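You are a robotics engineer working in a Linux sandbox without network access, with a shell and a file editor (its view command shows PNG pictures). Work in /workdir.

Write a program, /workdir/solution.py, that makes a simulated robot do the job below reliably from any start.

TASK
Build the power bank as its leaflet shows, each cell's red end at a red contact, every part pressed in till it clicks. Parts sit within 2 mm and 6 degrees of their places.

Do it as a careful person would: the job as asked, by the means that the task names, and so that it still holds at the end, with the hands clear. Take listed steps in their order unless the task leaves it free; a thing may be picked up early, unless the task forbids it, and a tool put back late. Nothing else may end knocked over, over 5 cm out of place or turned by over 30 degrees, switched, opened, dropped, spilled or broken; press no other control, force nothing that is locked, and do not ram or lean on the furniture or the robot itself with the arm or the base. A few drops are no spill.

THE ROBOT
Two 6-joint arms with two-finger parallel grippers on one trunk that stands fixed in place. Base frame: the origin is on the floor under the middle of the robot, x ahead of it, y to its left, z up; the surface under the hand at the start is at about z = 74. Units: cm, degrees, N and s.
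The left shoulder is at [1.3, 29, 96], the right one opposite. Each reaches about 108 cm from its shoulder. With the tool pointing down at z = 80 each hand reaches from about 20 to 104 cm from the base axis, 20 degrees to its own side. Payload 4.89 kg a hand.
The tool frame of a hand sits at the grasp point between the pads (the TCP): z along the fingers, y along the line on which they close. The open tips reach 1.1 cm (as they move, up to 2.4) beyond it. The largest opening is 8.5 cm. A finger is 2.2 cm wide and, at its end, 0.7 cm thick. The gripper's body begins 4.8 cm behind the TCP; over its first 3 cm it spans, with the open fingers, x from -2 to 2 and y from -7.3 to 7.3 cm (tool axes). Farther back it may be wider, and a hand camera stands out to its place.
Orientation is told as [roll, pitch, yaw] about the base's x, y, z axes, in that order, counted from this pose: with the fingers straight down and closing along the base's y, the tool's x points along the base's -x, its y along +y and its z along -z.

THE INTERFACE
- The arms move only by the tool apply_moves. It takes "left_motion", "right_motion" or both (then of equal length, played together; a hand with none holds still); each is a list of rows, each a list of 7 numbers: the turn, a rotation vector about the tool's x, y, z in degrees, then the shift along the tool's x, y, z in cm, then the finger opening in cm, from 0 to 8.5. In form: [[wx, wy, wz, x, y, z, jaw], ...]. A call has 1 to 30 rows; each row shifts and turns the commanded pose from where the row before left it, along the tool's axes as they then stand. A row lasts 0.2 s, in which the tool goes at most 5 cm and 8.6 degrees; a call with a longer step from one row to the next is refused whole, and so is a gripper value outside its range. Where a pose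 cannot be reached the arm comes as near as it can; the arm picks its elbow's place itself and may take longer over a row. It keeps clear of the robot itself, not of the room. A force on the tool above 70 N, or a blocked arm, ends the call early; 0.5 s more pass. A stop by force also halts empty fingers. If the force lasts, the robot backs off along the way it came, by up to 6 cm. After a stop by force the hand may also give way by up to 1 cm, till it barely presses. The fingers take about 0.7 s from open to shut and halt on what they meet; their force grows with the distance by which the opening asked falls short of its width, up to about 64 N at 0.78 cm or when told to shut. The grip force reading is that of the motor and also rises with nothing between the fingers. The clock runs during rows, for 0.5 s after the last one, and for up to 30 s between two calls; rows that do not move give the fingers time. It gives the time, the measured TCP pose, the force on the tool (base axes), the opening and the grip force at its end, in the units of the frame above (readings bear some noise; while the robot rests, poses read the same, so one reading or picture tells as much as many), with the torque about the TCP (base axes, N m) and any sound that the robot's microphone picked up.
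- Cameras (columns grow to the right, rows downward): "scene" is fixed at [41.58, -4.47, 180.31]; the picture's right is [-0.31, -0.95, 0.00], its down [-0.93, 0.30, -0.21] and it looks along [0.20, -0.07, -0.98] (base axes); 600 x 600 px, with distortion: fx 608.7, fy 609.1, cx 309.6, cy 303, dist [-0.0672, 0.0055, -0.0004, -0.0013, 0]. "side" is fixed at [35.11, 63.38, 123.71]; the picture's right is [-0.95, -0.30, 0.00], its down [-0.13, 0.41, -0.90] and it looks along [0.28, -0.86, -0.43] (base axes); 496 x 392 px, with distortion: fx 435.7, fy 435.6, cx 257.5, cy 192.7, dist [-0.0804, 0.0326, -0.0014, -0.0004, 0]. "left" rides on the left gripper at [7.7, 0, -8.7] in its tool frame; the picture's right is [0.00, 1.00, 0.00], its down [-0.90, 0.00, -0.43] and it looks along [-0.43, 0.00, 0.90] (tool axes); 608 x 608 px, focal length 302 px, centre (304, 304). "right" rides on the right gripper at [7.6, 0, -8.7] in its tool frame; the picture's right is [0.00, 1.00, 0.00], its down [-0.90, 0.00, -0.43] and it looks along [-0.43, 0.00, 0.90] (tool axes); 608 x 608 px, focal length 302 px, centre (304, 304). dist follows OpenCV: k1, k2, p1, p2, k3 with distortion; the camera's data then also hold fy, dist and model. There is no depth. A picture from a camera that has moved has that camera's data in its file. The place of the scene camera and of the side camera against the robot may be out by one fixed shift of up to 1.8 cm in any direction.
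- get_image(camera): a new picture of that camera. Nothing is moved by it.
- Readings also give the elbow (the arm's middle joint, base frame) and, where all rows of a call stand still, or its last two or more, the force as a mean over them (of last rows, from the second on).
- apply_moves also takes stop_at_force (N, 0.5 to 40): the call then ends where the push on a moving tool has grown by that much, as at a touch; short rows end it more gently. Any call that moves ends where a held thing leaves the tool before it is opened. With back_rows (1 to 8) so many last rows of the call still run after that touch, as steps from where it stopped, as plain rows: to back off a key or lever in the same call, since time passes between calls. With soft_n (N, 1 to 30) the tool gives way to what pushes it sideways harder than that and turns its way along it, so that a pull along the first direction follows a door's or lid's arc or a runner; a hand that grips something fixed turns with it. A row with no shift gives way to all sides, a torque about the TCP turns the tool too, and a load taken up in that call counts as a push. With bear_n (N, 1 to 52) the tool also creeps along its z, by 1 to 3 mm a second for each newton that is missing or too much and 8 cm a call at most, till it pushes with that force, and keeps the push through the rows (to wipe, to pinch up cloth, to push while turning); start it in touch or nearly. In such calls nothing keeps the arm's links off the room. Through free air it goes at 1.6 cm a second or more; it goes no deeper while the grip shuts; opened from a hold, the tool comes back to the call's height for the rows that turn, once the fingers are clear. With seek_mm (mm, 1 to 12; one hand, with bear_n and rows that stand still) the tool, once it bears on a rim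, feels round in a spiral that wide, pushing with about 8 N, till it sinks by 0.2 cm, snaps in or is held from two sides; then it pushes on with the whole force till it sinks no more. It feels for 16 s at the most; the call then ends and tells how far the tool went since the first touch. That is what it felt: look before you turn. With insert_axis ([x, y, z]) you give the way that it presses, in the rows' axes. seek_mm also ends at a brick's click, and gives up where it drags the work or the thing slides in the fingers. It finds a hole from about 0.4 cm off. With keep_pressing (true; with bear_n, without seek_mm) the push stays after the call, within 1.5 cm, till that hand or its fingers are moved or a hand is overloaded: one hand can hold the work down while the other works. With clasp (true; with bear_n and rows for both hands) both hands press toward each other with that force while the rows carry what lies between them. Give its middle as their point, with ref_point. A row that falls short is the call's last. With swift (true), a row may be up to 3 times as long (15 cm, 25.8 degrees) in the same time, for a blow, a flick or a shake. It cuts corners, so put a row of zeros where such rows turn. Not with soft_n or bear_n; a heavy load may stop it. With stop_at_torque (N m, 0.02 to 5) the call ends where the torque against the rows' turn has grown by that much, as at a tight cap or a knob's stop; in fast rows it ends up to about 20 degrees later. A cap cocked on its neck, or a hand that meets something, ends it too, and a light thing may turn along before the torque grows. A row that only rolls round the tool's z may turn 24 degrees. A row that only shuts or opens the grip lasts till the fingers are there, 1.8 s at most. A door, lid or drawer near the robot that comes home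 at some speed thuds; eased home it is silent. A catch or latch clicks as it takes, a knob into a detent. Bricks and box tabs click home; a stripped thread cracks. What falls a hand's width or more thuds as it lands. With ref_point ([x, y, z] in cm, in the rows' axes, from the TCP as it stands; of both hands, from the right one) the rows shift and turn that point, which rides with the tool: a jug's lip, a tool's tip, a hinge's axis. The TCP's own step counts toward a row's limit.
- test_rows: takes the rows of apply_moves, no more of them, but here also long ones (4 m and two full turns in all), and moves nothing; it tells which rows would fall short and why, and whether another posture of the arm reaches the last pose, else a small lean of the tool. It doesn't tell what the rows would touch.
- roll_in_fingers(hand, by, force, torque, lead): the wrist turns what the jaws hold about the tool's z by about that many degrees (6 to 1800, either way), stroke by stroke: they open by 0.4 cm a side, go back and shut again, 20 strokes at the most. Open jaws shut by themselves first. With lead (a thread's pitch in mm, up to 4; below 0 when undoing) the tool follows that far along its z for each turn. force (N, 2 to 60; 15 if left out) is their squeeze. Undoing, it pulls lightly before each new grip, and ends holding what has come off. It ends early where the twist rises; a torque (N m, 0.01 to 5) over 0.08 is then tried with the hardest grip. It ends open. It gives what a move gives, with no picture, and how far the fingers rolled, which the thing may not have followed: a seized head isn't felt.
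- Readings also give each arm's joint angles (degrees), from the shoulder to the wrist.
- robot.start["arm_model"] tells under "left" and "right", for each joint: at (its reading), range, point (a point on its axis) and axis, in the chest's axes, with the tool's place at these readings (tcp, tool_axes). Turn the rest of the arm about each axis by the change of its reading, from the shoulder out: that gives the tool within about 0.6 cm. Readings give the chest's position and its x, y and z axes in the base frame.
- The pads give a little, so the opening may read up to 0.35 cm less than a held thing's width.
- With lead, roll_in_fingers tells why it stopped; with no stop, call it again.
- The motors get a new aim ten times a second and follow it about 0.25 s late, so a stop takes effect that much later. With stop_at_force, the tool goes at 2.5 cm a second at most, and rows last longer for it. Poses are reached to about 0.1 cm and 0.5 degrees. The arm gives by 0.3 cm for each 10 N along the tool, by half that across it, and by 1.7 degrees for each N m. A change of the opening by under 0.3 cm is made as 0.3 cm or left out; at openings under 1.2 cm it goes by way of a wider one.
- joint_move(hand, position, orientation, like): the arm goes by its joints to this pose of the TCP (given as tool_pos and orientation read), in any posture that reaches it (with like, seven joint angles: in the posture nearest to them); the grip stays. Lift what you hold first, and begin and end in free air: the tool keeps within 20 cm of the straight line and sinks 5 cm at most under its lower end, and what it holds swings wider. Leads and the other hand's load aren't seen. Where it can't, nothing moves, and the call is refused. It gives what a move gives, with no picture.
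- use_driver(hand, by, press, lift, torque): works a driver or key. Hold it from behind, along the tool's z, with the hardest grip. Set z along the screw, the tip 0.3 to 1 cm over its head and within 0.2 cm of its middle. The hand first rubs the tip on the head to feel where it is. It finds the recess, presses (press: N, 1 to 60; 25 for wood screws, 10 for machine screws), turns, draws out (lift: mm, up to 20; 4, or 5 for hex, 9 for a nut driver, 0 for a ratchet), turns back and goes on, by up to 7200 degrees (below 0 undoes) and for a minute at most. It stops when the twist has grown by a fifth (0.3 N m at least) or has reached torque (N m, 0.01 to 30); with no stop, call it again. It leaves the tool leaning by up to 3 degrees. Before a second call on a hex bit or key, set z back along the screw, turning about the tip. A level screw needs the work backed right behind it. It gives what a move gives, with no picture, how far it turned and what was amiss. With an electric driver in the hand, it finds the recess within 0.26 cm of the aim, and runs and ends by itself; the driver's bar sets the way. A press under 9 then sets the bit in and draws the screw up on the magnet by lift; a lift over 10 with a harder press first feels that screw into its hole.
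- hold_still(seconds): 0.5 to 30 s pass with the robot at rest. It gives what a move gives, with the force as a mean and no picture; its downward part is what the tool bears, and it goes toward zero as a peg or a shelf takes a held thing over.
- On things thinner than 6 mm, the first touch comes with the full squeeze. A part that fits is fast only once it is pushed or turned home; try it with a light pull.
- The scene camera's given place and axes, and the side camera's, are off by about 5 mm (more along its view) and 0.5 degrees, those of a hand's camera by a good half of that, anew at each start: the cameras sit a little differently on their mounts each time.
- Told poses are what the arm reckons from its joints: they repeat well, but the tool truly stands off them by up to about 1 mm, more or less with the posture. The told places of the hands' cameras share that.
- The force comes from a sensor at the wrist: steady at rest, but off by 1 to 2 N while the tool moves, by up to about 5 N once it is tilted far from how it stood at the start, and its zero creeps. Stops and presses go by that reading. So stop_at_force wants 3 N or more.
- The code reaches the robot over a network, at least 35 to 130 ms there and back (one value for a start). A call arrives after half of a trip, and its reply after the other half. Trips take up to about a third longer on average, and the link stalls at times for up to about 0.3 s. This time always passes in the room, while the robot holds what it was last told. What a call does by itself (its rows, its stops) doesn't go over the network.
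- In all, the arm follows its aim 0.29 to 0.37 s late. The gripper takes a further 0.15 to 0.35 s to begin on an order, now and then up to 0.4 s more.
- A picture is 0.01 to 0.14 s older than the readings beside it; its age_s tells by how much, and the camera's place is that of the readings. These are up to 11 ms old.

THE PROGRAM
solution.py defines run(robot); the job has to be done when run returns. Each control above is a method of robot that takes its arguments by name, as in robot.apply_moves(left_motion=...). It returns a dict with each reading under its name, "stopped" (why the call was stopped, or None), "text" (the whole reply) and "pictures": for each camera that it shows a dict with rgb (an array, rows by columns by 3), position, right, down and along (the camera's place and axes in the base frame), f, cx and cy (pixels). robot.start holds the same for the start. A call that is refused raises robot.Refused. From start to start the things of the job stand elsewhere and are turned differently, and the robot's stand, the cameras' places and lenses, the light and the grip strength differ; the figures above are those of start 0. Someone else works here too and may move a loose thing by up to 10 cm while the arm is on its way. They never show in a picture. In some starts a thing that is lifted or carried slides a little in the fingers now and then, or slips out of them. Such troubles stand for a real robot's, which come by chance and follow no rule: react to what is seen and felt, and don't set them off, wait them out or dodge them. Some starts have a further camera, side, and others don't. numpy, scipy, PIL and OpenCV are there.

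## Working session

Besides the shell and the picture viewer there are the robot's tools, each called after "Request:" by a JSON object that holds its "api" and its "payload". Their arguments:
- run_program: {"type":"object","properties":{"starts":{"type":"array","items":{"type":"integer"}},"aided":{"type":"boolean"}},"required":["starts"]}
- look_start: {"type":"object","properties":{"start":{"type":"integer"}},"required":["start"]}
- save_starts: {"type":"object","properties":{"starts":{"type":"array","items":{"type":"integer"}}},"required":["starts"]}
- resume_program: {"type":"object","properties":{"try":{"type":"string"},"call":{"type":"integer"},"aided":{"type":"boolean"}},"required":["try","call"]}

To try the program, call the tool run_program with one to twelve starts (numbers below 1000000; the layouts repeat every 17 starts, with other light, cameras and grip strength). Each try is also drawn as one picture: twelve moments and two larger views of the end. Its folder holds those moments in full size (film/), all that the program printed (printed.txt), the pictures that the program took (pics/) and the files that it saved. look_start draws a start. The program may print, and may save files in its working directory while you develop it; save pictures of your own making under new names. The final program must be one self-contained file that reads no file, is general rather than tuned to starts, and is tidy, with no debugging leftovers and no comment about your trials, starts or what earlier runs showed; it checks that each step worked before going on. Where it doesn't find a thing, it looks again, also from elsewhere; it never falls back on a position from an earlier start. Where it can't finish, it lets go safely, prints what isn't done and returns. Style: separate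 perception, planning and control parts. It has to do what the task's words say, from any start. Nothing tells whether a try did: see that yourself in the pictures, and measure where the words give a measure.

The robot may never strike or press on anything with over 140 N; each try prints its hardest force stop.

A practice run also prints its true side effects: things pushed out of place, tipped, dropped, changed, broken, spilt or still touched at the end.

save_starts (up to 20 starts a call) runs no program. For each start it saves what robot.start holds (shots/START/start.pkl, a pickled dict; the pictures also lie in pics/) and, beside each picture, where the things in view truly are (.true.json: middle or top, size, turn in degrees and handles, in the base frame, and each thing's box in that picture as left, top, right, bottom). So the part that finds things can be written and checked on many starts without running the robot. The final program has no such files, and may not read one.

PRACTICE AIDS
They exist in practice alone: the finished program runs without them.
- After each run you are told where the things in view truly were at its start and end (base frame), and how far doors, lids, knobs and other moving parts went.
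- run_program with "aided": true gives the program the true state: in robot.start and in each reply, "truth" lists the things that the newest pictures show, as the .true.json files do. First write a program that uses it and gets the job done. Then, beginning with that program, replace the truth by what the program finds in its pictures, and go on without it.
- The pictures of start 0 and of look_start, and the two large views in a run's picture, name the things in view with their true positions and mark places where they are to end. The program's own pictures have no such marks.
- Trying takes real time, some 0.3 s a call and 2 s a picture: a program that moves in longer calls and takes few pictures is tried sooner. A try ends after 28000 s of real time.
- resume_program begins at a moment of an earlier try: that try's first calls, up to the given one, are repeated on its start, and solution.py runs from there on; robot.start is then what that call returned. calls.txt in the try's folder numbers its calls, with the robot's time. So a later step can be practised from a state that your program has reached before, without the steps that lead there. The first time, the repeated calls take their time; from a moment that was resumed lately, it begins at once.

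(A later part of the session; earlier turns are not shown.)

```bash
cd /workdir; cat dev/p2_perception.py
```

```text
# =================================================================== Perception

class Eye:
    """What is known about one hand camera: the table's colour in it and the error of its mount."""

    def __init__(self):
        self.white = None
        self.correction = np.eye(4)


def ramp(value, low, high):
    return np.clip((value - low) / (high - low), 0, 1)


class View:
    """One picture of a hand camera, with colours relative to the table's."""

    def __init__(self, picture, eye, hand, opening, table, load=()):
        self.eye, self.hand, self.load = eye, hand, load
        left, _, right = np.linalg.svd(np.array([picture[k] for k in ("right", "down", "along")], float).T)
        self.told = frame(*picture["position"])
        self.told[:3, :3] = left @ right
        self.distance = self.told[2, 3] - table
        self.focal, self.centre = picture["f"], np.array([picture["cx"], picture["cy"]]) - 0.5
        self.rgb = picture["rgb"].astype(np.float32) + 8
        if eye.white is None:
            eye.white = np.median(self.rgb[:len(self.rgb) // 2].reshape(-1, 3), axis=0)
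        self.image = self.rgb / eye.white
        self.hand_solids = [(hand, box + [[-0.1], [0.1]]) for box in hand_blocks(opening)]
        self.maps = {}

    @property
    def camera(self):
        return self.told @ self.eye.correction

    def project(self, points, nudge=np.eye(4)):
        local = carry(inverse(self.camera @ nudge), points)
        return self.focal * local[..., :2] / np.maximum(local[..., 2:], 0.1) + self.centre

    def cast(self, pixels, level):
        """Where the rays through these pixels meet a level plane."""
        camera = self.camera
        rays = np.c_[(pixels - self.centre) / self.focal, np.ones(len(pixels))] @ camera[:3, :3].T
        return camera[:3, 3] + rays * (level - camera[2, 3]) / np.minimum(rays[:, 2:], -0.05)

    def sees(self, points, solids=()):
        """Which points lie in the picture and behind neither the hand nor one of the solids."""
        pixels = self.project(points)
        seen = np.all((pixels > 3) & (pixels < np.array(self.image.shape[1::-1]) - 4), axis=-1)
        for pose, box in [*self.hand_solids, *solids]:
            back = inverse(pose)
            origin = carry(back, self.camera[:3, 3])
            ray = carry(back, points) - origin
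            ray[np.abs(ray) < 1e-9] = 1e-9
            first, second = (box[0] - origin) / ray, (box[1] - origin) / ray
            enter, leave = np.minimum(first, second).max(-1), np.maximum(first, second).min(-1)
            seen &= ~((enter < leave) & (enter < 1) & (leave > 0))
        return seen

    def tinted(self, tint):
        if tint not in self.maps:
            self.maps[tint] = cv2.GaussianBlur(self.image @ np.float32(tint), (0, 0), 0.6)
        return self.maps[tint]

    def colour(self, name):
        """How much each pixel has this colour, from 0 to 1."""
        if name.startswith("not "):
            return 1 - self.colour(name[4:])
        if name not in self.maps:
            smooth = cv2.GaussianBlur(self.image, (0, 0), 0.6)
            r, b = (np.log(smooth[..., k] / smooth[..., 1]) for k in (0, 2))
            shine = np.log(smooth.mean(-1))
            plain = ramp(np.maximum(abs(r), abs(b)), 0.3, 0.15)
            hollow, groove, ridge = (
                cv2.morphologyEx(shine, kind, np.ones((int(size * self.focal / self.distance) | 1,) * 2, np.uint8))
                for kind, size in ((cv2.MORPH_BLACKHAT, 4.5), (cv2.MORPH_BLACKHAT, 0.6), (cv2.MORPH_TOPHAT, 0.6)))
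            self.maps.update(
                shine=shine, plain=plain, bare=plain * ramp(abs(shine + 0.12), 0.36, 0.28),
                floor=ramp(np.maximum(r, -b), 0.25, 0.15) * ramp(shine, -0.6, -0.4),
                paper=plain * ramp(shine, 0.15, 0.3) * ramp(r - b, 0.0, 0.05),
                whitish=0.7 + 0.3 * ramp(shine, 0.2, 0.5), greyish=1 - 0.3 * ramp(shine, 0.2, 0.5),
                red=ramp(r, 0.4, 0.7) * ramp(b, -0.6, -0.4),
                reddish=ramp(r, 0.1, 0.3) * ramp(b, -0.6, -0.4),
                green=ramp(r, -0.15, -0.35) * ramp(b, -0.1, -0.25),
                teal=ramp(r, -0.25, -0.5) * ramp(b, -0.25, -0.12),
                orange=ramp(r, 0.25, 0.45) * ramp(b, -0.4, -0.6),
                yellow=ramp(b, -0.35, -0.65) * ramp(r, -0.15, 0.0) * ramp(r, 0.55, 0.4),
                yellowish=ramp(b, -0.2, -0.4) * ramp(r, -0.45, -0.2),
                light=ramp(shine, 0.0, 0.3), dark=ramp(shine, -0.1, -0.4), dim=ramp(shine, 0.3, 0.0),
                pale=plain * ramp(shine, 0.0, 0.25), black=ramp(hollow, 0.25, 0.5) * ramp(shine, 0.0, -0.3),
                white=plain * ramp(shine, -0.15, 0.1) * ramp(r - b, 0.03, 0.08), shaded=ramp(hollow, 0.1, 0.35),
                metal=0.35 + 0.65 * plain * ramp(np.maximum(ridge, groove), 0.06, 0.2), any=np.full_like(shine, 0.5),
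                smoked=ramp(hollow, 0.25, 0.45) * ramp(abs(r - 0.12), 0.45, 0.3) * ramp(b, -0.3, -0.15))
        return self.maps[name]

    def read(self, layer, points):
        """The values of a picture-sized layer at points of the room; a half outside the picture."""
        pixels = np.rint(self.project(points)).astype(int)
        inside = np.clip(pixels, 0, np.array(layer.shape[::-1]) - 1)
        return np.where((inside == pixels).all(-1), layer[inside[..., 1], inside[..., 0]], 0.5)


def spot(view, part, lies, allowed):
    """Rough poses of a part in one view, judged by its colours, as (score, pose), best first.

    `lies` are poses that give the heights and tilts to be tried.
    `allowed` tells for points of the room whether the part may be seen there.
    """
    colour, points = part.signature[0]
    anchor = points[0]
    rows, columns = np.nonzero(view.colour(colour) > 0.5)
    yaws = np.arange(0, 360 / len(part.turns), min(15, 25 // part.half[0]))
    pitch = np.clip(part.half[1] / 5, 0.15, 0.2 if anchor[1] else 0.5)
    found = []
    for index, lie in enumerate(lies):
        spins = np.array([(frame(yaw=yaw) @ lie)[:3, :3] for yaw in yaws])
        places = view.cast(np.c_[columns, rows].astype(float), carry(lie, anchor)[2])
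        places = places[np.unique(np.rint(places[:, :2] / pitch), axis=0, return_index=True)[1]]
        places = places[allowed(places)]
        pairs = np.indices((len(places), len(yaws))).reshape(2, -1).T
        score = np.ones(len(pairs))
        for colour, points in part.signature:
            offsets = np.einsum("kij,nj->kni", spins, points - anchor)
            score *= view.read(view.colour(colour), places[pairs[:, 0], None] + offsets[pairs[:, 1]]).mean(-1)
            pairs, score = pairs[score > 0.3], score[score > 0.3]
        origins = places[pairs[:, 0]] - (spins @ anchor)[pairs[:, 1]]
        found.append(np.c_[score, origins[:, :2], np.full(len(score), index), yaws[pairs[:, 1]]])
    found, results = np.concatenate(found), []
    while len(found):
        best = found[np.argmax(found[:, 0])]
        turn = wrapped((found[:, 4] - best[4]) * len(part.turns)) / len(part.turns)
        near = np.linalg.norm(found[:, 1:3] - best[1:3], axis=1) < max(1.0, part.half[1])
        near &= (abs(turn) < 40) & (found[:, 3] == best[3])
        crest = near & (found[:, 0] > 0.9 * best[0])
        results.append((best[0], frame(*found[crest, 1:3].mean(0), 0, best[4] + turn[crest].mean()) @ lies[int(best[3])]))
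        found = found[~near]
    return results


class Outline:
    """Points on the edges of a part that one view should show, with the picture's contrast across them."""
    SPACING, STEP = 3.0, 0.5

    def __init__(self, view, part, pose, solids, reach):
        self.view, self.reach = view, reach
        pieces = [self.trace(pose, patch, index) for index, patch in enumerate(part.patches)]
        points, normals, patches = (np.concatenate(column) for column in zip(*pieces))
        seen = view.sees(carry(pose, points), [*solids, *((pose, wall) for wall in part.walls)])
        self.points, self.normals, self.patch = points[seen], normals[seen], patches[seen]
        self.pixels = view.project(carry(pose, self.points))
        self.weight = np.array([patch.weight for patch in part.patches])[self.patch]
        self.offsets = np.arange(-reach, reach + 0.01, self.STEP)
        self.drop = np.zeros((len(self.points), len(self.offsets)))
        for tint in {patch.tint for patch in part.patches}:
            own = np.array([patch.tint == tint for patch in part.patches])[self.patch]
            self.drop[own] = self.profile(view.tinted(tint), own)
        self.contrast = np.maximum(self.drop, 0) / (np.abs(self.drop) + 0.06)

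    def trace(self, pose, patch, index):
        pixels = self.view.project(carry(pose, patch.points))
        hull = cv2.convexHull(np.float32(pixels), returnPoints=False)[:, 0]
        start, span = patch.points[hull], patch.points[np.roll(hull, -1)] - patch.points[hull]
        run = pixels[np.roll(hull, -1)] - pixels[hull]
        length = np.maximum(np.linalg.norm(run, axis=1), 1e-6)
        normal = np.c_[run[:, 1], -run[:, 0]] / length[:, None]
        if patch.along is not None:
            length = length * (np.abs(span).argmax(1) == patch.along)
        ends = np.cumsum(np.minimum(length, 600))
        stations = np.arange(self.SPACING / 2, ends[-1], self.SPACING)
        edge = np.searchsorted(ends, stations)
        share = 1 - (ends[edge] - stations) / np.minimum(length[edge], 600)
        return start[edge] + span[edge] * share[:, None], normal[edge], np.full(len(edge), index)

    def profile(self, layer, own):
        """How much the layer falls outward, at each offset from the points."""
        pixels, normals = self.pixels[own, None, None], self.normals[own, None, None]
        across = np.arange(-self.reach - 1, self.reach + 1.01, self.STEP)[:, None, None]
        spots = pixels + normals * across + normals[..., ::-1] * [-1, 1] * np.array([[-1], [0], [1]])
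        values = map_coordinates(layer, [spots[..., 1], spots[..., 0]], order=1, mode="nearest").mean(-1)
        return values[:, :-4] - values[:, 4:]

    def outward(self, pose, nudge=np.eye(4)):
        """How far the points lie outward of where they were traced, with the part at this pose."""
        return np.sum((self.view.project(carry(pose, self.points), nudge) - self.pixels) * self.normals, axis=1)

    def edges(self):
        """For each point the offset of the nearest clear edge and how far it can be trusted."""
        index = np.argmax(self.drop * np.exp(-(self.offsets / self.reach) ** 2), axis=1)
        index = np.clip(index, 1, len(self.offsets) - 2)
        rows = np.arange(len(index))
        for _ in range(2):
            before, here, after = (self.drop[rows, index + k] for k in (-1, 0, 1))
            index = np.clip(index + (after > here) - ((before > here) & (after <= here)), 1, len(self.offsets) - 2)
        before, here, after = (self.drop[rows, index + k] for k in (-1, 0, 1))
        peak = (here >= before) & (here >= after)
        fine = 0.5 * (after - before) / np.maximum(2 * here - before - after, 1e-9) * peak
        return self.offsets[index] + fine * self.STEP, peak * self.contrast[rows, index] ** 2 * self.weight

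    def support(self):
        """The share of the outline that the picture bears out."""
        if len(self.points) < 8:
            return 0.0
        offset, trust = self.edges()
        return float(np.sum(np.sqrt(trust * self.weight) * ramp(abs(offset), 2.0, 1.0)) / self.weight.sum())


def lock_on(view, part, pose, solids, shift, turn):
    """The pose within `shift` and `turn` of the given one whose outline meets the most edges."""
    scale = view.focal / np.linalg.norm(view.camera[:3, 3] - pose[:3, 3])
    radius = np.hypot(*part.half)
    grain = max(1.0, shift * scale / 12)
    reach = np.ceil(1.3 * scale * (shift + radius * np.radians(turn)) + 2)
    outline = Outline(view, part, pose, solids, reach)
    if len(outline.points) < 8:
        return pose
    keep = slice(None, None, len(outline.points) // 400 + 1)
    slopes = np.array([outline.outward(pose @ frame(*step)) / 0.01
                       for step in ((0.01, 0, 0, 0), (0, 0.01, 0, 0), (0, 0, 0, 0.01))])[:, keep]
    shifts = np.linspace(-shift, shift, 2 * int(np.ceil(shift * scale / grain)) + 1)
    turns = np.linspace(-turn, turn, 2 * int(np.ceil(np.radians(turn) * radius * scale / grain / 1.5)) + 1)
    strength = np.maximum(outline.drop, 0) / (np.abs(outline.drop) + 0.2) * outline.weight[:, None]
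    strength = maximum_filter1d(strength[keep], 2 * int(grain) + 1, axis=1)
    trials = lattice(shifts, shifts, turns)
    index = np.clip(np.rint((trials @ slopes + reach) / Outline.STEP).astype(int), 0, strength.shape[1] - 1)
    votes = strength[np.arange(len(strength)), index].sum(1)
    x, y, yaw = trials[np.argmax(votes * (1 - 0.03 * np.sum((trials / [shift, shift, turn + 1e-6]) ** 2, axis=1)))]
    return pose @ frame(x, y, 0, yaw)


def adjust(outlines, pose, prior, spread, mount_spread=None):
    """The pose that lays the outlines on their edges, given a prior with this spread along its six axes.

    With `mount_spread` the camera's mount is corrected too. Each patch may be a little larger or smaller.
    """
    spread = np.r_[spread, mount_spread if mount_spread is not None else []]
    offset, trust = (np.concatenate(column) for column in zip(*(outline.edges() for outline in outlines)))
    patch = np.concatenate([outline.patch for outline in outlines])
    growth = np.eye(patch.max() + 1)[patch]

    def outward(motion):
        nudge = twist(motion[6:]) if len(motion) > 6 else np.eye(4)
        return np.concatenate([outline.outward(pose @ twist(motion), nudge) for outline in outlines])

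    count = len(spread)
    start = outward(np.zeros(count))
    slopes = np.c_[np.array([(outward(0.01 * axis) - start) / 0.01 for axis in np.eye(count)]).T, growth]
    stiffness = 1 / np.r_[spread, np.full(growth.shape[1], 0.5)] ** 2
    strain = np.zeros(len(stiffness))
    strain[:6] = untwist(inverse(prior) @ pose)
    if count > 6:
        strain[6:12] = untwist(outlines[0].view.eye.correction)
    step = np.zeros(len(stiffness))
    for tolerance in (50, 4, 2, 1, 0.7, 0.5, 0.5):
        weight = 0.5 * trust / (1 + ((offset - start - slopes @ step) / tolerance) ** 2)
        normal = slopes.T @ (slopes * weight[:, None]) + np.diag(stiffness)
        step = np.linalg.solve(normal, slopes.T @ (weight * (offset - start)) - stiffness * strain)
    if count > 6:
        outlines[0].view.eye.correction = outlines[0].view.eye.correction @ twist(step[6:12])
    return pose @ twist(step)


def measure(part, sightings, prior, spread, mount_spread=None):
    """Fits one pose to several (view, rough pose, solids); returns it and the support in each view."""
    pose, poses = sightings[0][1], [rough for _, rough, _ in sightings]
    for reach in (3.5, 3.0, 2.5, 2.5):
        outlines = [Outline(view, part, at, solids, reach) for (view, _, solids), at in zip(sightings, poses)]
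        if sum(len(outline.points) for outline in outlines) < 8:
            return pose, [0.0] * len(sightings)
        pose = adjust(outlines, pose, prior, spread, mount_spread)
        poses = [pose] * len(sightings)
    return pose, [Outline(view, part, pose, solids, 2.5).support() for view, _, solids in sightings]


# How far a part may be from where it is expected, along and about its own axes.
FLAT = np.array([1, 1, 0.02, 0.05, 0.05, 10])       # level at a known height
STANDING = np.array([1, 1, 0.1, 0.2, 0.1, 10])      # level at about a known height
LYING = np.array([1, 1, 0.3, 3, 6, 10])             # as it happens to lie
FALLEN = np.array([1, 1, 1, 10, 10, 10])            # on top of other things
HANDED = np.array([0.3, 0.3, 0.3, 1, 1, 1])         # in the other hand
HELD = np.array([0.5, 0.1, 0.08, 0.5, 1.5, 1])      # between the fingers


def follow(part, pose, views, spread, solids=lambda view: (), shift=0.9, turn=4):
    """Measures a part that is near this pose in all the views; returns its pose and the support in each."""
    turn = turn if len(part.turns) <= 2 else 0
    sightings = [(view, lock_on(view, part, pose, solids(view), shift, turn), solids(view)) for view in views]
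    return measure(part, sightings, pose, spread)


def at_rest(part, pose, table):
    """A measured pose without the errors that the part's roundness and its way of lying rule out."""
    height = pose[2, 3] - table
    if part is CELL:
        pose = frame(*pose[:3, 3], yaw_of(pose), pitch_of(pose))
    if part is PANE and tilt_of(pose) > 90:
        pose = pose @ frame(z=PANE.top, roll=180)
    if tilt_of(pose) > 4:
        heading = np.degrees(np.arctan2(pose[1, 2], pose[0, 2]))
        return frame(*pose[:3, 3], heading, tilt_of(pose)) if part is BUTTON else pose
    rest = min(part.rests, key=lambda rest: abs(rest - height))
    near = -0.1 < height - rest < 0.3 if part is CELL else abs(height - rest) < 0.2 + 0.04 * part.half[0]
    return raised(levelled(pose), 0.5 * (rest - height) * near)


def fit_alone(view, part, rough, spread):
    """Measures a spotted part in the one view; returns its pose and the support."""
    pose = lock_on(view, part, rough, (), 0.7, min(30, 30 / part.half[0]) if len(part.turns) <= 2 else 0)
    pose, (support,) = measure(part, [(view, pose, ())], pose, spread)
    return pose, support


def sight(view, part, room, solids=(), tries=8):
    """The parts of one kind that a view shows lying level, as (quality, pose), best first."""
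    results, lies = [], [frame(z=room.table + rest) for rest in part.rests]
    for score, rough in spot(view, part, lies, lambda at: room.holds(at) & view.sees(at, solids))[:tries]:
        pose, support = fit_alone(view, part, rough, FLAT)
        results.append((score * support, pose))
    return distinct(results, np.add(part.half, 0.7))


def distinct(results, cluster):
    """The best of each cluster of sightings."""
    kept = []
    for quality, pose in sorted(results, key=lambda result: -result[0]):
        if all(np.any(np.abs(carry(inverse(other), pose[:3, 3])[:2]) > cluster) for _, other in kept):
            kept.append((quality, pose))
    return kept


class Evidence:
    """What one view says for and against a part's colours, apart from where those are known to be anyway."""

    def __init__(self, view, part, known=(), solids=()):
        self.view, self.skin, self.solids = view, part.skin, solids
        names, self.index = np.unique(part.skin.colours, return_inverse=True)
        self.layers = np.array([2 * view.colour(name) - 1 for name in names], np.float32)
        hidden = [(None, carry(pose, lattice(*box.T))) for pose, box in view.hand_solids]
        for colour, points in [*known, *hidden]:
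            hull = cv2.convexHull(np.rint(np.clip(view.project(points), -2000, 2000)).astype(np.int32))
            for name, layer in zip(names, self.layers):
                if colour in (None, name):
                    mask = cv2.dilate(cv2.fillConvexPoly(np.zeros(layer.shape, np.uint8), hull, 1), None) > 0
                    layer[mask] = 0 if colour is None else np.minimum(layer[mask], 0)
        self.layers[:, [0, -1]] = self.layers[:, :, [0, -1]] = 0
        self.blurred = self.layers

    def smooth(self, layer, size):
        return cv2.GaussianBlur(layer, (0, 0), size * self.view.focal / self.view.distance)

    def blur(self, size):
        self.blurred = np.array([self.smooth(layer, size) for layer in self.layers])

    def presence(self, places):
        """How much the picture around these places looks like the part."""
        layer = np.maximum(self.layers[self.index[0]], 0.8 * self.layers.max(0) - 0.2)
        seen = self.view.sees(places, self.solids)
        return np.where(seen, self.view.read(self.smooth(layer, 0.5 * self.skin.radius), places), -0.4)

    def judge(self, poses):
        """For each of these poses the area of the part that the picture bears out, and the area that it would show."""
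        local = np.float32(inverse(self.view.camera) @ poses)
        spins, places = local[:, :3, :3].transpose(0, 2, 1), local[:, None, :3, 3]
        points = np.float32(self.skin.points) @ spins + places
        facing = -np.float32(self.skin.normals) @ (spins @ places.transpose(0, 2, 1)) / np.linalg.norm(places, axis=-1)[..., None]
        shown = np.maximum(facing[..., 0], 0) * (self.skin.colours != "any")
        pixels = self.view.focal * points[..., :2] / points[..., 2:] + np.float32(self.view.centre + 0.5)
        pixels = np.clip(pixels, 0, np.float32(self.layers.shape[:0:-1]) - 1).astype(int)
        return np.sum(shown * self.blurred[self.index, pixels[..., 1], pixels[..., 0]], 1), shown.sum(1)


def unlike(poses, core, count):
    """Of poses in their order of merit the first ones that differ in place or attitude."""
    middles, spins, kept = poses[:, :3, :3] @ core + poses[:, :3, 3], poses[:, :3, :3].reshape(-1, 9), []
    free = np.ones(len(poses), bool)
    while free.any() and len(kept) < count:
        kept.append(np.argmax(free))
        free &= (spins @ spins[kept[-1]] < 2.7) | (np.linalg.norm(middles - middles[kept[-1]], axis=1) > 1.2)
    return kept


def find_any_way(part, clues, middles, floor):
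    """The pose of a part that lies in any way with its middle near one of these places, as (quality, pose).

    Many attitudes are tried, and ever fewer of them improved by chance steps that get ever smaller.
    """
    chance, skin = np.random.default_rng(0), part.skin
    poses = np.tile(np.eye(4), (1500, len(middles), 1, 1))
    poses[..., :3, :3] = Rotation.random(len(poses), random_state=0).as_matrix()[:, None]
    poses[..., :3, 3] = middles - poses[..., :3, :3] @ skin.core
    poses = poses.reshape(-1, 4, 4)
    for step, count in zip(np.geomspace(0.2 * skin.radius + 0.1, 0.012, 18), np.geomspace(150, 1, 18)):
        for clue in clues:
            clue.blur(max(0.5 * step, 0.04))
        moves = np.tile(np.eye(4), (max(1, 2000 // len(poses)), 1, 1, 1)).repeat(len(poses), 1)
        moves = moves.reshape(-1, 4, 4)
        turns = Rotation.from_rotvec(chance.normal(0, 0.6 * step / skin.radius, (len(moves), 3))).as_matrix()
        moves[:, :3, :3] = turns
        moves[:, :3, 3] = skin.core - turns @ skin.core + chance.normal(0, 0.5 * step, (len(moves), 3))
        moves[:len(poses)] = np.eye(4)
        poses = (poses @ moves.reshape(-1, len(poses), 4, 4)).reshape(-1, 4, 4)
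        lowest = np.min(poses[:, 2, :3] @ skin.points.T, 1) + poses[:, 2, 3]
        poses[:, 2, 3] += np.maximum(floor - lowest, 0)
        proof, area = np.sum([clue.judge(poses) for clue in clues], 0)
        order = np.argsort(-proof)
        kept = order[unlike(poses[order], skin.core, count)]
        poses = poses[kept]
    return proof[kept[0]] / area[kept[0]], poses[0]


def likely_places(part, clues, near, radius, room, count=4):
    """The places around a point at which all the views look most like the part."""
    ticks = np.arange(-radius, radius, 0.3)
    places = lattice(ticks + near[0], ticks + near[1], room.table + np.arange(0.3, 6.5, 0.4))
    places = places[room.holds(places)]
    score = np.mean([clue.presence(places) for clue in clues], 0) - np.linalg.norm((places - near)[:, :2], axis=1) / 50
    found = []
    while len(found) < count and score.max() > -0.7:
        found.append(places[np.argmax(score)])
        score[np.linalg.norm((places - found[-1]) * [1, 1, 0.4], axis=1) < part.skin.radius + 0.3] = -1
    return np.array(found)


def find_right_side_up(part, views, lies, allowed):
    """Poses, near one of these lies, that all the views bear out, as (quality, pose)."""
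    spotted = [(score, rough, view) for view in views for score, rough in spot(view, part, lies, allowed)[:12]]
    results = []
    for _, rough, view in sorted(spotted, key=lambda result: -result[0])[:12]:
        pose, _ = fit_alone(view, part, rough, FALLEN * [1, 1, 0.02, 1, 1, 1] if part.half[0] > 5 else FLAT)
        pose, support = follow(part, pose, views, FALLEN)
        results.append((np.mean(support) if min(support) > 0.4 else 0, pose))
    return [(quality, pose) for quality, pose in results if quality > 0.55]


def find_fallen(part, views, near, radius, room, lies, known, solids):
    """Where the views seem to show a part that lies in any way around a point, as (quality, pose), best first."""
    def allowed(points):
        return room.holds(points) & (np.linalg.norm((points - near)[..., :2], axis=-1) < radius + part.half[0])

    results = [(1 + quality, pose) for quality, pose in find_right_side_up(part, views, lies, allowed)] if lies else []
    if part.skin:
        clues = [Evidence(view, part, known, solids) for view in views]
        for place in likely_places(part, clues, near, radius, room, 2 + int(radius / 5)):
            quality, rough = find_any_way(part, clues, [place], room.table - 0.05)
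            pose, support = follow(part, rough, views, FALLEN / 3, lambda view: solids, 0.4)
            results.append((quality, pose if min(support) > 0.55 else rough))
    return distinct([(quality, at_rest(part, pose, room.table)) for quality, pose in results if quality > 0.1], 1.5)


def clutter(views, points):
    """The share of these points on the floor that no view shows to be free."""
    return 1 - np.max([view.read(view.colour("floor"), points) for view in views], 0).mean()


class Room:
    """The table, the wall on its right, the leaflets that stand at its far side and where it is bare."""
    XS, YS = np.arange(25, 105, 0.5), np.arange(-85, 50, 0.5)
    LEAFLET_LEAN, LEAFLET_HEIGHT = 0.65, 27

    def __init__(self, table):
        self.table, self.wall = table, -85.0
        self.front = np.full(len(self.YS), self.XS[-1])
        self.bare = np.zeros((len(self.XS), len(self.YS)), bool)

    def plan_of(self, views, colour):
        """A map of one colour over the table, each place from the view that is most nearly above it."""
        places = lattice(self.XS, self.YS, self.table).reshape(len(self.XS), len(self.YS), 3)
        values, nearest = np.full(places.shape[:2], np.nan), np.full(places.shape[:2], np.inf)
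        for view in views:
            distance = np.linalg.norm(places - view.camera[:3, 3], axis=-1)
            better = view.sees(places) & (distance < nearest)
            values[better], nearest[better] = view.read(view.colour(colour), places[better]), distance[better]
        return values

    def chart(self, views):
        self.bare = self.plan_of(views, "bare") > 0.5
        self.find_wall(self.plan_of(views, "shine"))
        self.find_leaflets(self.plan_of(views, "paper") > 0.5)

    def lay_bare(self, pose, box):
        """Notes that there is only the table under this solid."""
        local = carry(inverse(pose), lattice(self.XS, self.YS, self.table))[:, :2]
        self.bare |= np.all((box[0, :2] < local) & (local < box[1, :2]), axis=1).reshape(self.bare.shape)

    def find_wall(self, shine):
        """The wall is lighter than the table, whose edge runs a little before it."""
        rise = shine[:, :-4] - shine[:, 4:]
        known = np.isfinite(rise)
        share = (rise > 0.1).sum(0) / np.maximum(known.sum(0), 40) * (self.YS[2:-2] < -45)
        if share.max() > 0.6:
            self.wall = self.YS[2:-2][share > 0.9 * share.max()].mean() + 0.25

    def find_leaflets(self, paper):
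        """A leaflet stands up, so unlike a pale tray it seems to reach to the far end of the map."""
        paper[self.XS < 70] = False
        paper[:, self.YS < self.wall + 4] = False
        paper = cv2.morphologyEx(np.uint8(paper), cv2.MORPH_CLOSE, np.ones((3, 3), np.uint8))
        _, labels, stats, _ = cv2.connectedComponentsWithStats(paper)
        far = self.XS[stats[:, cv2.CC_STAT_TOP] + stats[:, cv2.CC_STAT_HEIGHT] - 1] > 96
        sheets = (far & (stats[:, cv2.CC_STAT_AREA] > 100))[labels] & (labels > 0)
        front = np.where(sheets.any(0), self.XS[sheets.argmax(0)], self.XS[-1])
        self.front = maximum_filter1d(minimum_filter1d(front, 31), 25)

    def behind_leaflet(self, points, margin=0.0):
        height = points[..., 2] - self.table
        front = np.interp(points[..., 1], self.YS, self.front)
        return (points[..., 0] + margin > front + self.LEAFLET_LEAN * height) & (height < self.LEAFLET_HEIGHT)

    def by_the_wall(self, pose):
        return pose[1, 3] < self.wall + 22

    def holds(self, points):
        """Whether a loose part can lie at these points."""
        x, y = points[..., 0], points[..., 1]
        return (x > self.XS[0]) & (x < np.interp(y, self.YS, self.front) - 0.5) & (y > self.wall + 1) & (y < 45)


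def inventory(views, wanted, room, fixed):
    """Rough poses of the wanted parts, given as {part: how many}, apart from the `fixed` solids.

    The kinds that are easiest to tell come first and are then left out of the search for the others.
    """
    solids, found = list(fixed), {}
    for part in (COVER, WHITE, GREY, CELL, BOARD, TORCH, BUTTON, DISPLAY, FUSE, PANE):
        if wanted.get(part):
            results = [(quality * (0.75 + 0.25 * ramp(apart(view.camera, pose), 25, 8)), pose) for view in views
                       for quality, pose in sight(view, part, room, solids, 6 + 3 * wanted[part])]
            found[part] = [(quality, pose) for quality, pose in distinct(results, np.add(part.half, 0.7)) if quality > 0.15]
            solids += [(pose, part.box(0.3)) for quality, pose in found[part][:wanted[part]] if quality > 0.3]
    return found
```

```bash
cd /workdir; cat dev/hook.py; cat mk.py; cat tmp/ctx.sh; ls runs | tail
```

```text
# ---- dev hooks
import pickle as _pk, base64 as _b64
_L=open('log.txt','w',buffering=1);_S={'n':0,'t':0,'truth':None,'quiet':0,'q':[]}
_NM={'white bottom shell':'white bottom','grey middle shell':'grey middle','cell':'lithium','torch module':'torch','control board':'control','fuse':'fuse','display':'charge','top cover':'top cover','window pane':'pane','power button':'button'}
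def _f(T): return f'({T[0,3]:.2f},{T[1,3]:.2f},{T[2,3]:.2f}) y{yaw_of(T):.1f} p{pitch_of(T):.1f} r{roll_of(T):.1f}'
def _log(*a): print(f"[{_S['n']}]",*a,file=_L)
def _true(part,pose,truth):
    c=[t for t in truth or [] if _NM[part.name.split(',')[0]] in t['name']]
    if not c: return ''
    mid=carry(pose,(0,0,(part.top+part.bottom)/2 if 'shell' not in part.name else (0.75 if 'white' in part.name else 1.19)))
    t=min(c,key=lambda t:np.linalg.norm(t['centre']-mid));k=len(part.turns)
    return f"err {np.round(mid-t['centre'],2)} {wrapped((yaw_of(pose)-t['yaw'])*k)/k:.1f} tilt {t['tilt']}"
class _R:
    def __init__(s,r): s.r=r;s.start=r.start;s.Refused=r.Refused
    def __getattr__(s,k):
        def f(**a):
            drop=False
            if k=='apply_moves' and _S.get('drop') is not None and _S['b'].arm.load and _S['b'].arm.side+'_motion' in a:
                arm=_S['b'].arm;key=arm.side+'_motion';rows=a[key];n=int(_S['drop']);_S['drop']-=len(rows)+2
                if n<len(rows):
                    n=max(n,0);a[key]=[r[:6]+[r[6] if i<n else min(8.5,arm.gap+0.9)] for i,r in enumerate(rows[:n+2])]+[[0]*6+[min(8.5,arm.gap+0.9)]]*(len(rows)<29);drop=True;_S['drop']=None;_log('INJECT',arm.load.name)
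            d=getattr(s.r,k)(**a)
            if drop: d['stopped']='the held thing left the tool (injected)'
            _S['n']+=1;_S['t']=d.get('time',_S['t'])
            if k=='get_image':
                _S['truth']=d.get('truth');_S['pic']=d['pictures'][a['camera']]
                if d.get('heard'): _log('heard',d['heard'])
            else:
                h='left' if 'left_motion' in a else 'right';rows=a.get(h+'_motion',[]);w=d[h+'_gripper_width']
                _log(h[0],len(rows),d[h+'_tool_pos'],d[h+'_orientation'],f"tip {d[h+'_tool_pos'][2]-fingertip(w)-74:.2f} F",d[h+'_force'],'w',w,d[h+'_grip_force'],d.get('heard',''),d['stopped'] or '',*[x for x in d['text'].split('\n') if 'short' in x or 'reach' in x][:1])
            return d
        return f
_look=Arm.look
def _look2(s):
    v=_look(s);pic=_S['pic'];v.truth=_S['truth'];v.n=_S['n']
    _pk.dump(dict(hand=v.hand,side=s.side,white=s.eye.white,corr=s.eye.correction,opening=s.gap+0.25 if s.load else s.opening,png=cv2.imencode('.png',pic['rgb'][...,::-1])[1].tobytes(),cam={k:x for k,x in pic.items() if k!='rgb'},truth=v.truth,load=s.load and s.load.name,grip=s.grip),open(f'v{v.n}.pkl','wb'));return v
Arm.look=_look2
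_measure=measure
def measure(part,sightings,prior,spread,mount_spread=None):
    pose,sup=_measure(part,sightings,prior,spread,mount_spread);v=sightings[-1][0]
    if not _S['quiet']:
        _log('   fit',part.name,[x[0].n for x in sightings],_f(pose),np.round(sup,2),_true(part,pose,v.truth),'inhand '+_f(inverse(v.hand)@pose) if spread is HELD else '')
        if mount_spread is not None: _log('   cal',np.round(untwist(v.eye.correction),3))
    return pose,sup
_sight=sight
def sight(view,part,*a,**k):
    _S['quiet']+=1;r=_sight(view,part,*a,**k);_S['quiet']-=1
    _log('   sight',part.name,view.n,' | '.join(f'{q:.2f} {_f(p)[:-12]}' for q,p in r[:4])) if not _S['q'] else 0;return r
_survey=Builder.survey
def _survey2(b):
    _S['q']=1;_survey(b);_S['q']=0;W=b.scene.wanted();_log('survey wall',b.scene.room.wall,*[p.name[:7]+' '+' '.join(f'({x[0,3]:.0f},{x[1,3]:.0f})' for x in v[:W[p]]) for p,v in b.scene.loose.items()]);_pk.dump(b.scene.room.__dict__,open('room.pkl','wb'))
Builder.survey=_survey2
def _state(b):
    return dict(n=_S['n'],room=dict(b.scene.room.__dict__,bare=np.packbits(b.scene.room.bare)),loose={p.name:v for p,v in b.scene.loose.items()},bank=b.scene.bank,done=[LEAFLET.index(x) for x in b.scene.done],arm=b.arm.side,
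                arms=[(a.eye.white,a.eye.correction,a.aim,a.jaw,a.reach.shoulder) for a in b.arms])
_persist=Builder.persist
def _persist2(b,action,*a):
    _S['b']=b;k=LEAFLET.index(b.step) if action.__name__=='fit' else action.__name__
    if isinstance(k,int):
        _pk.dump(_state(b),open(f'state{k}.pkl','wb'))
        if k>=STOP: raise Setback('dev stop')
    _S['k']=k;_S['left']=_S.get('inject',lambda k:0)(k)
    _log('=====',k,b.step.part.name if isinstance(k,int) else '',f"t={_S['t']}")
    return _persist(b,action,*a)
Builder.persist=_persist2
_S['inject']=globals().get('INJECT',lambda k:0)
_take=Builder.take
def _take2(b,part,seat):
    _S['b']=b;_S['drop']=None;_take(b,part,seat)
    if _S.get('left') and b.arm.load:
        _S['left']-=1;_S['drop']=np.random.default_rng(int(abs(b.arm.pose[0,3])*1e4)).uniform(-4,24)
Builder.take=_take2
_setin=Builder.set_in
def _setin2(b,*a): _S['drop']=None;_setin(b,*a)
Builder.set_in=_setin2
_find=Scene.find
def _find2(sc,part,views,near,radius):
    import time;t=time.time();_S['quiet']+=1;r=_find(sc,part,views,near,radius);_S['quiet']-=1
    tr=[x for v in views for x in v.truth or []]
    _pk.dump(dict(state=_state(_S['b']),stray=sc.stray,part=part.name,views=[v.n for v in views],near=near,radius=radius,res=r),open(f'find{views[-1].n}.pkl','wb'))
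    _log('   FIND',part.name,[v.n for v in views],f'{time.time()-t:.0f}s',' | '.join(f'{q:.2f} {np.round(part.middle(p),1)} t{tilt_of(p):.0f} {_true(part,p,tr)}' for q,p in r[:3]));return r
Scene.find=_find2
_seize=Arm.seize
def _seize2(s,part,pose,hand,width,grazes,doubt=0.4):
    _log('   SEIZE',part.name,_f(hand),f'w{width:.2f} grazes {grazes} doubt {doubt}');return _seize(s,part,pose,hand,width,grazes,doubt)
Arm.seize=_seize2
_aside=Builder.lay_aside
def _aside2(b,lean): _log('   ASIDE lean',lean);_aside(b,lean)
Builder.lay_aside=_aside2
def print(*a,**k):
    import builtins
    if 'file' in k: return builtins.print(*a,**k)
    _log('PRINT',*a)
    if not str(a[0]).startswith('Setback'): builtins.print(f"[{_S['n']}]",*[str(x)[:100] for x in a])
if STATE:
    _st=_pk.loads(_b64.b64decode(STATE));_init=Builder.__init__
    def _init2(b,robot):
        robot.start.setdefault('arm_model',{s:{'point':[x[4]-robot.start['chest position']]} for s,x in zip(('right','left'),_st['arms'])})
        _init(b,robot);_S['n']=_st['n'];r=b.scene.room;sh=r.bare.shape;r.__dict__.update(_st['room']);r.bare=np.unpackbits(r.bare)[:sh[0]*sh[1]].reshape(sh)>0
        P={s.part.name:s.part for s in LEAFLET};b.scene.loose={P[n]:v for n,v in _st['loose'].items() if n in P};b.scene.bank=_st['bank'];b.scene.done=LEAFLET[:_st['done']] if isinstance(_st['done'],int) else [LEAFLET[k] for k in _st['done']];_S['b']=b;b.surveys=1
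        for a,x in zip(b.arms,_st['arms']):
            a.eye.white,a.eye.correction,a.aim,a.jaw=x[:4]
            if a.side==_st['arm']: b.arm=a
    def _build(b):
        if 'EXP' in globals(): return EXP(b)
        while len(b.scene.done)<len(LEAFLET): b.begin(next(s for s in LEAFLET if s not in b.scene.done));b.persist(b.fit)
    Builder.__init__=_init2;Builder.build=_build
_run=run
def run(robot): _run(_R(robot))
"""mk.py final | mk.py dev [stop] [state.pkl] [extra.py]"""
import sys,base64,pickle
s=''.join(open(f'/workdir/dev/{n}.py').read() for n in ('p1_model','p2_perception','p3_planning','p4_control'))
a=sys.argv[1:]
if a[0]=='dev':
    st=[x for x in a if x.endswith('.pkl')]
    s+=f"\nSTOP={a[1] if len(a)>1 else 99}\nSTATE={base64.b64encode(open(st[0],'rb').read()) if st else None!r}\n"
    for x in a:
        if x.endswith('.py'): s+=open(x).read()
    s+=open('/workdir/dev/hook.py').read()
    if st: print('resume call',pickle.load(open(st[0],'rb'))['n'])
compile(s,'s','exec');open('/workdir/solution.py','w').write(s)
#!/bin/bash
# ctx.sh run from to
awk -v a=$2 -v b=$3 '{n=substr($1,2)+0; if(n>=a&&n<=b) print}' /workdir/runs/$1/log.txt | sed -e 's/, /,/g' -e 's/  */ /g' | cut -c1-${4:-170}
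021_start1
021_start11
021_start15
021_start2
021_start6
021_start7
021_start8
021_start9
022_start13
022_start14
```

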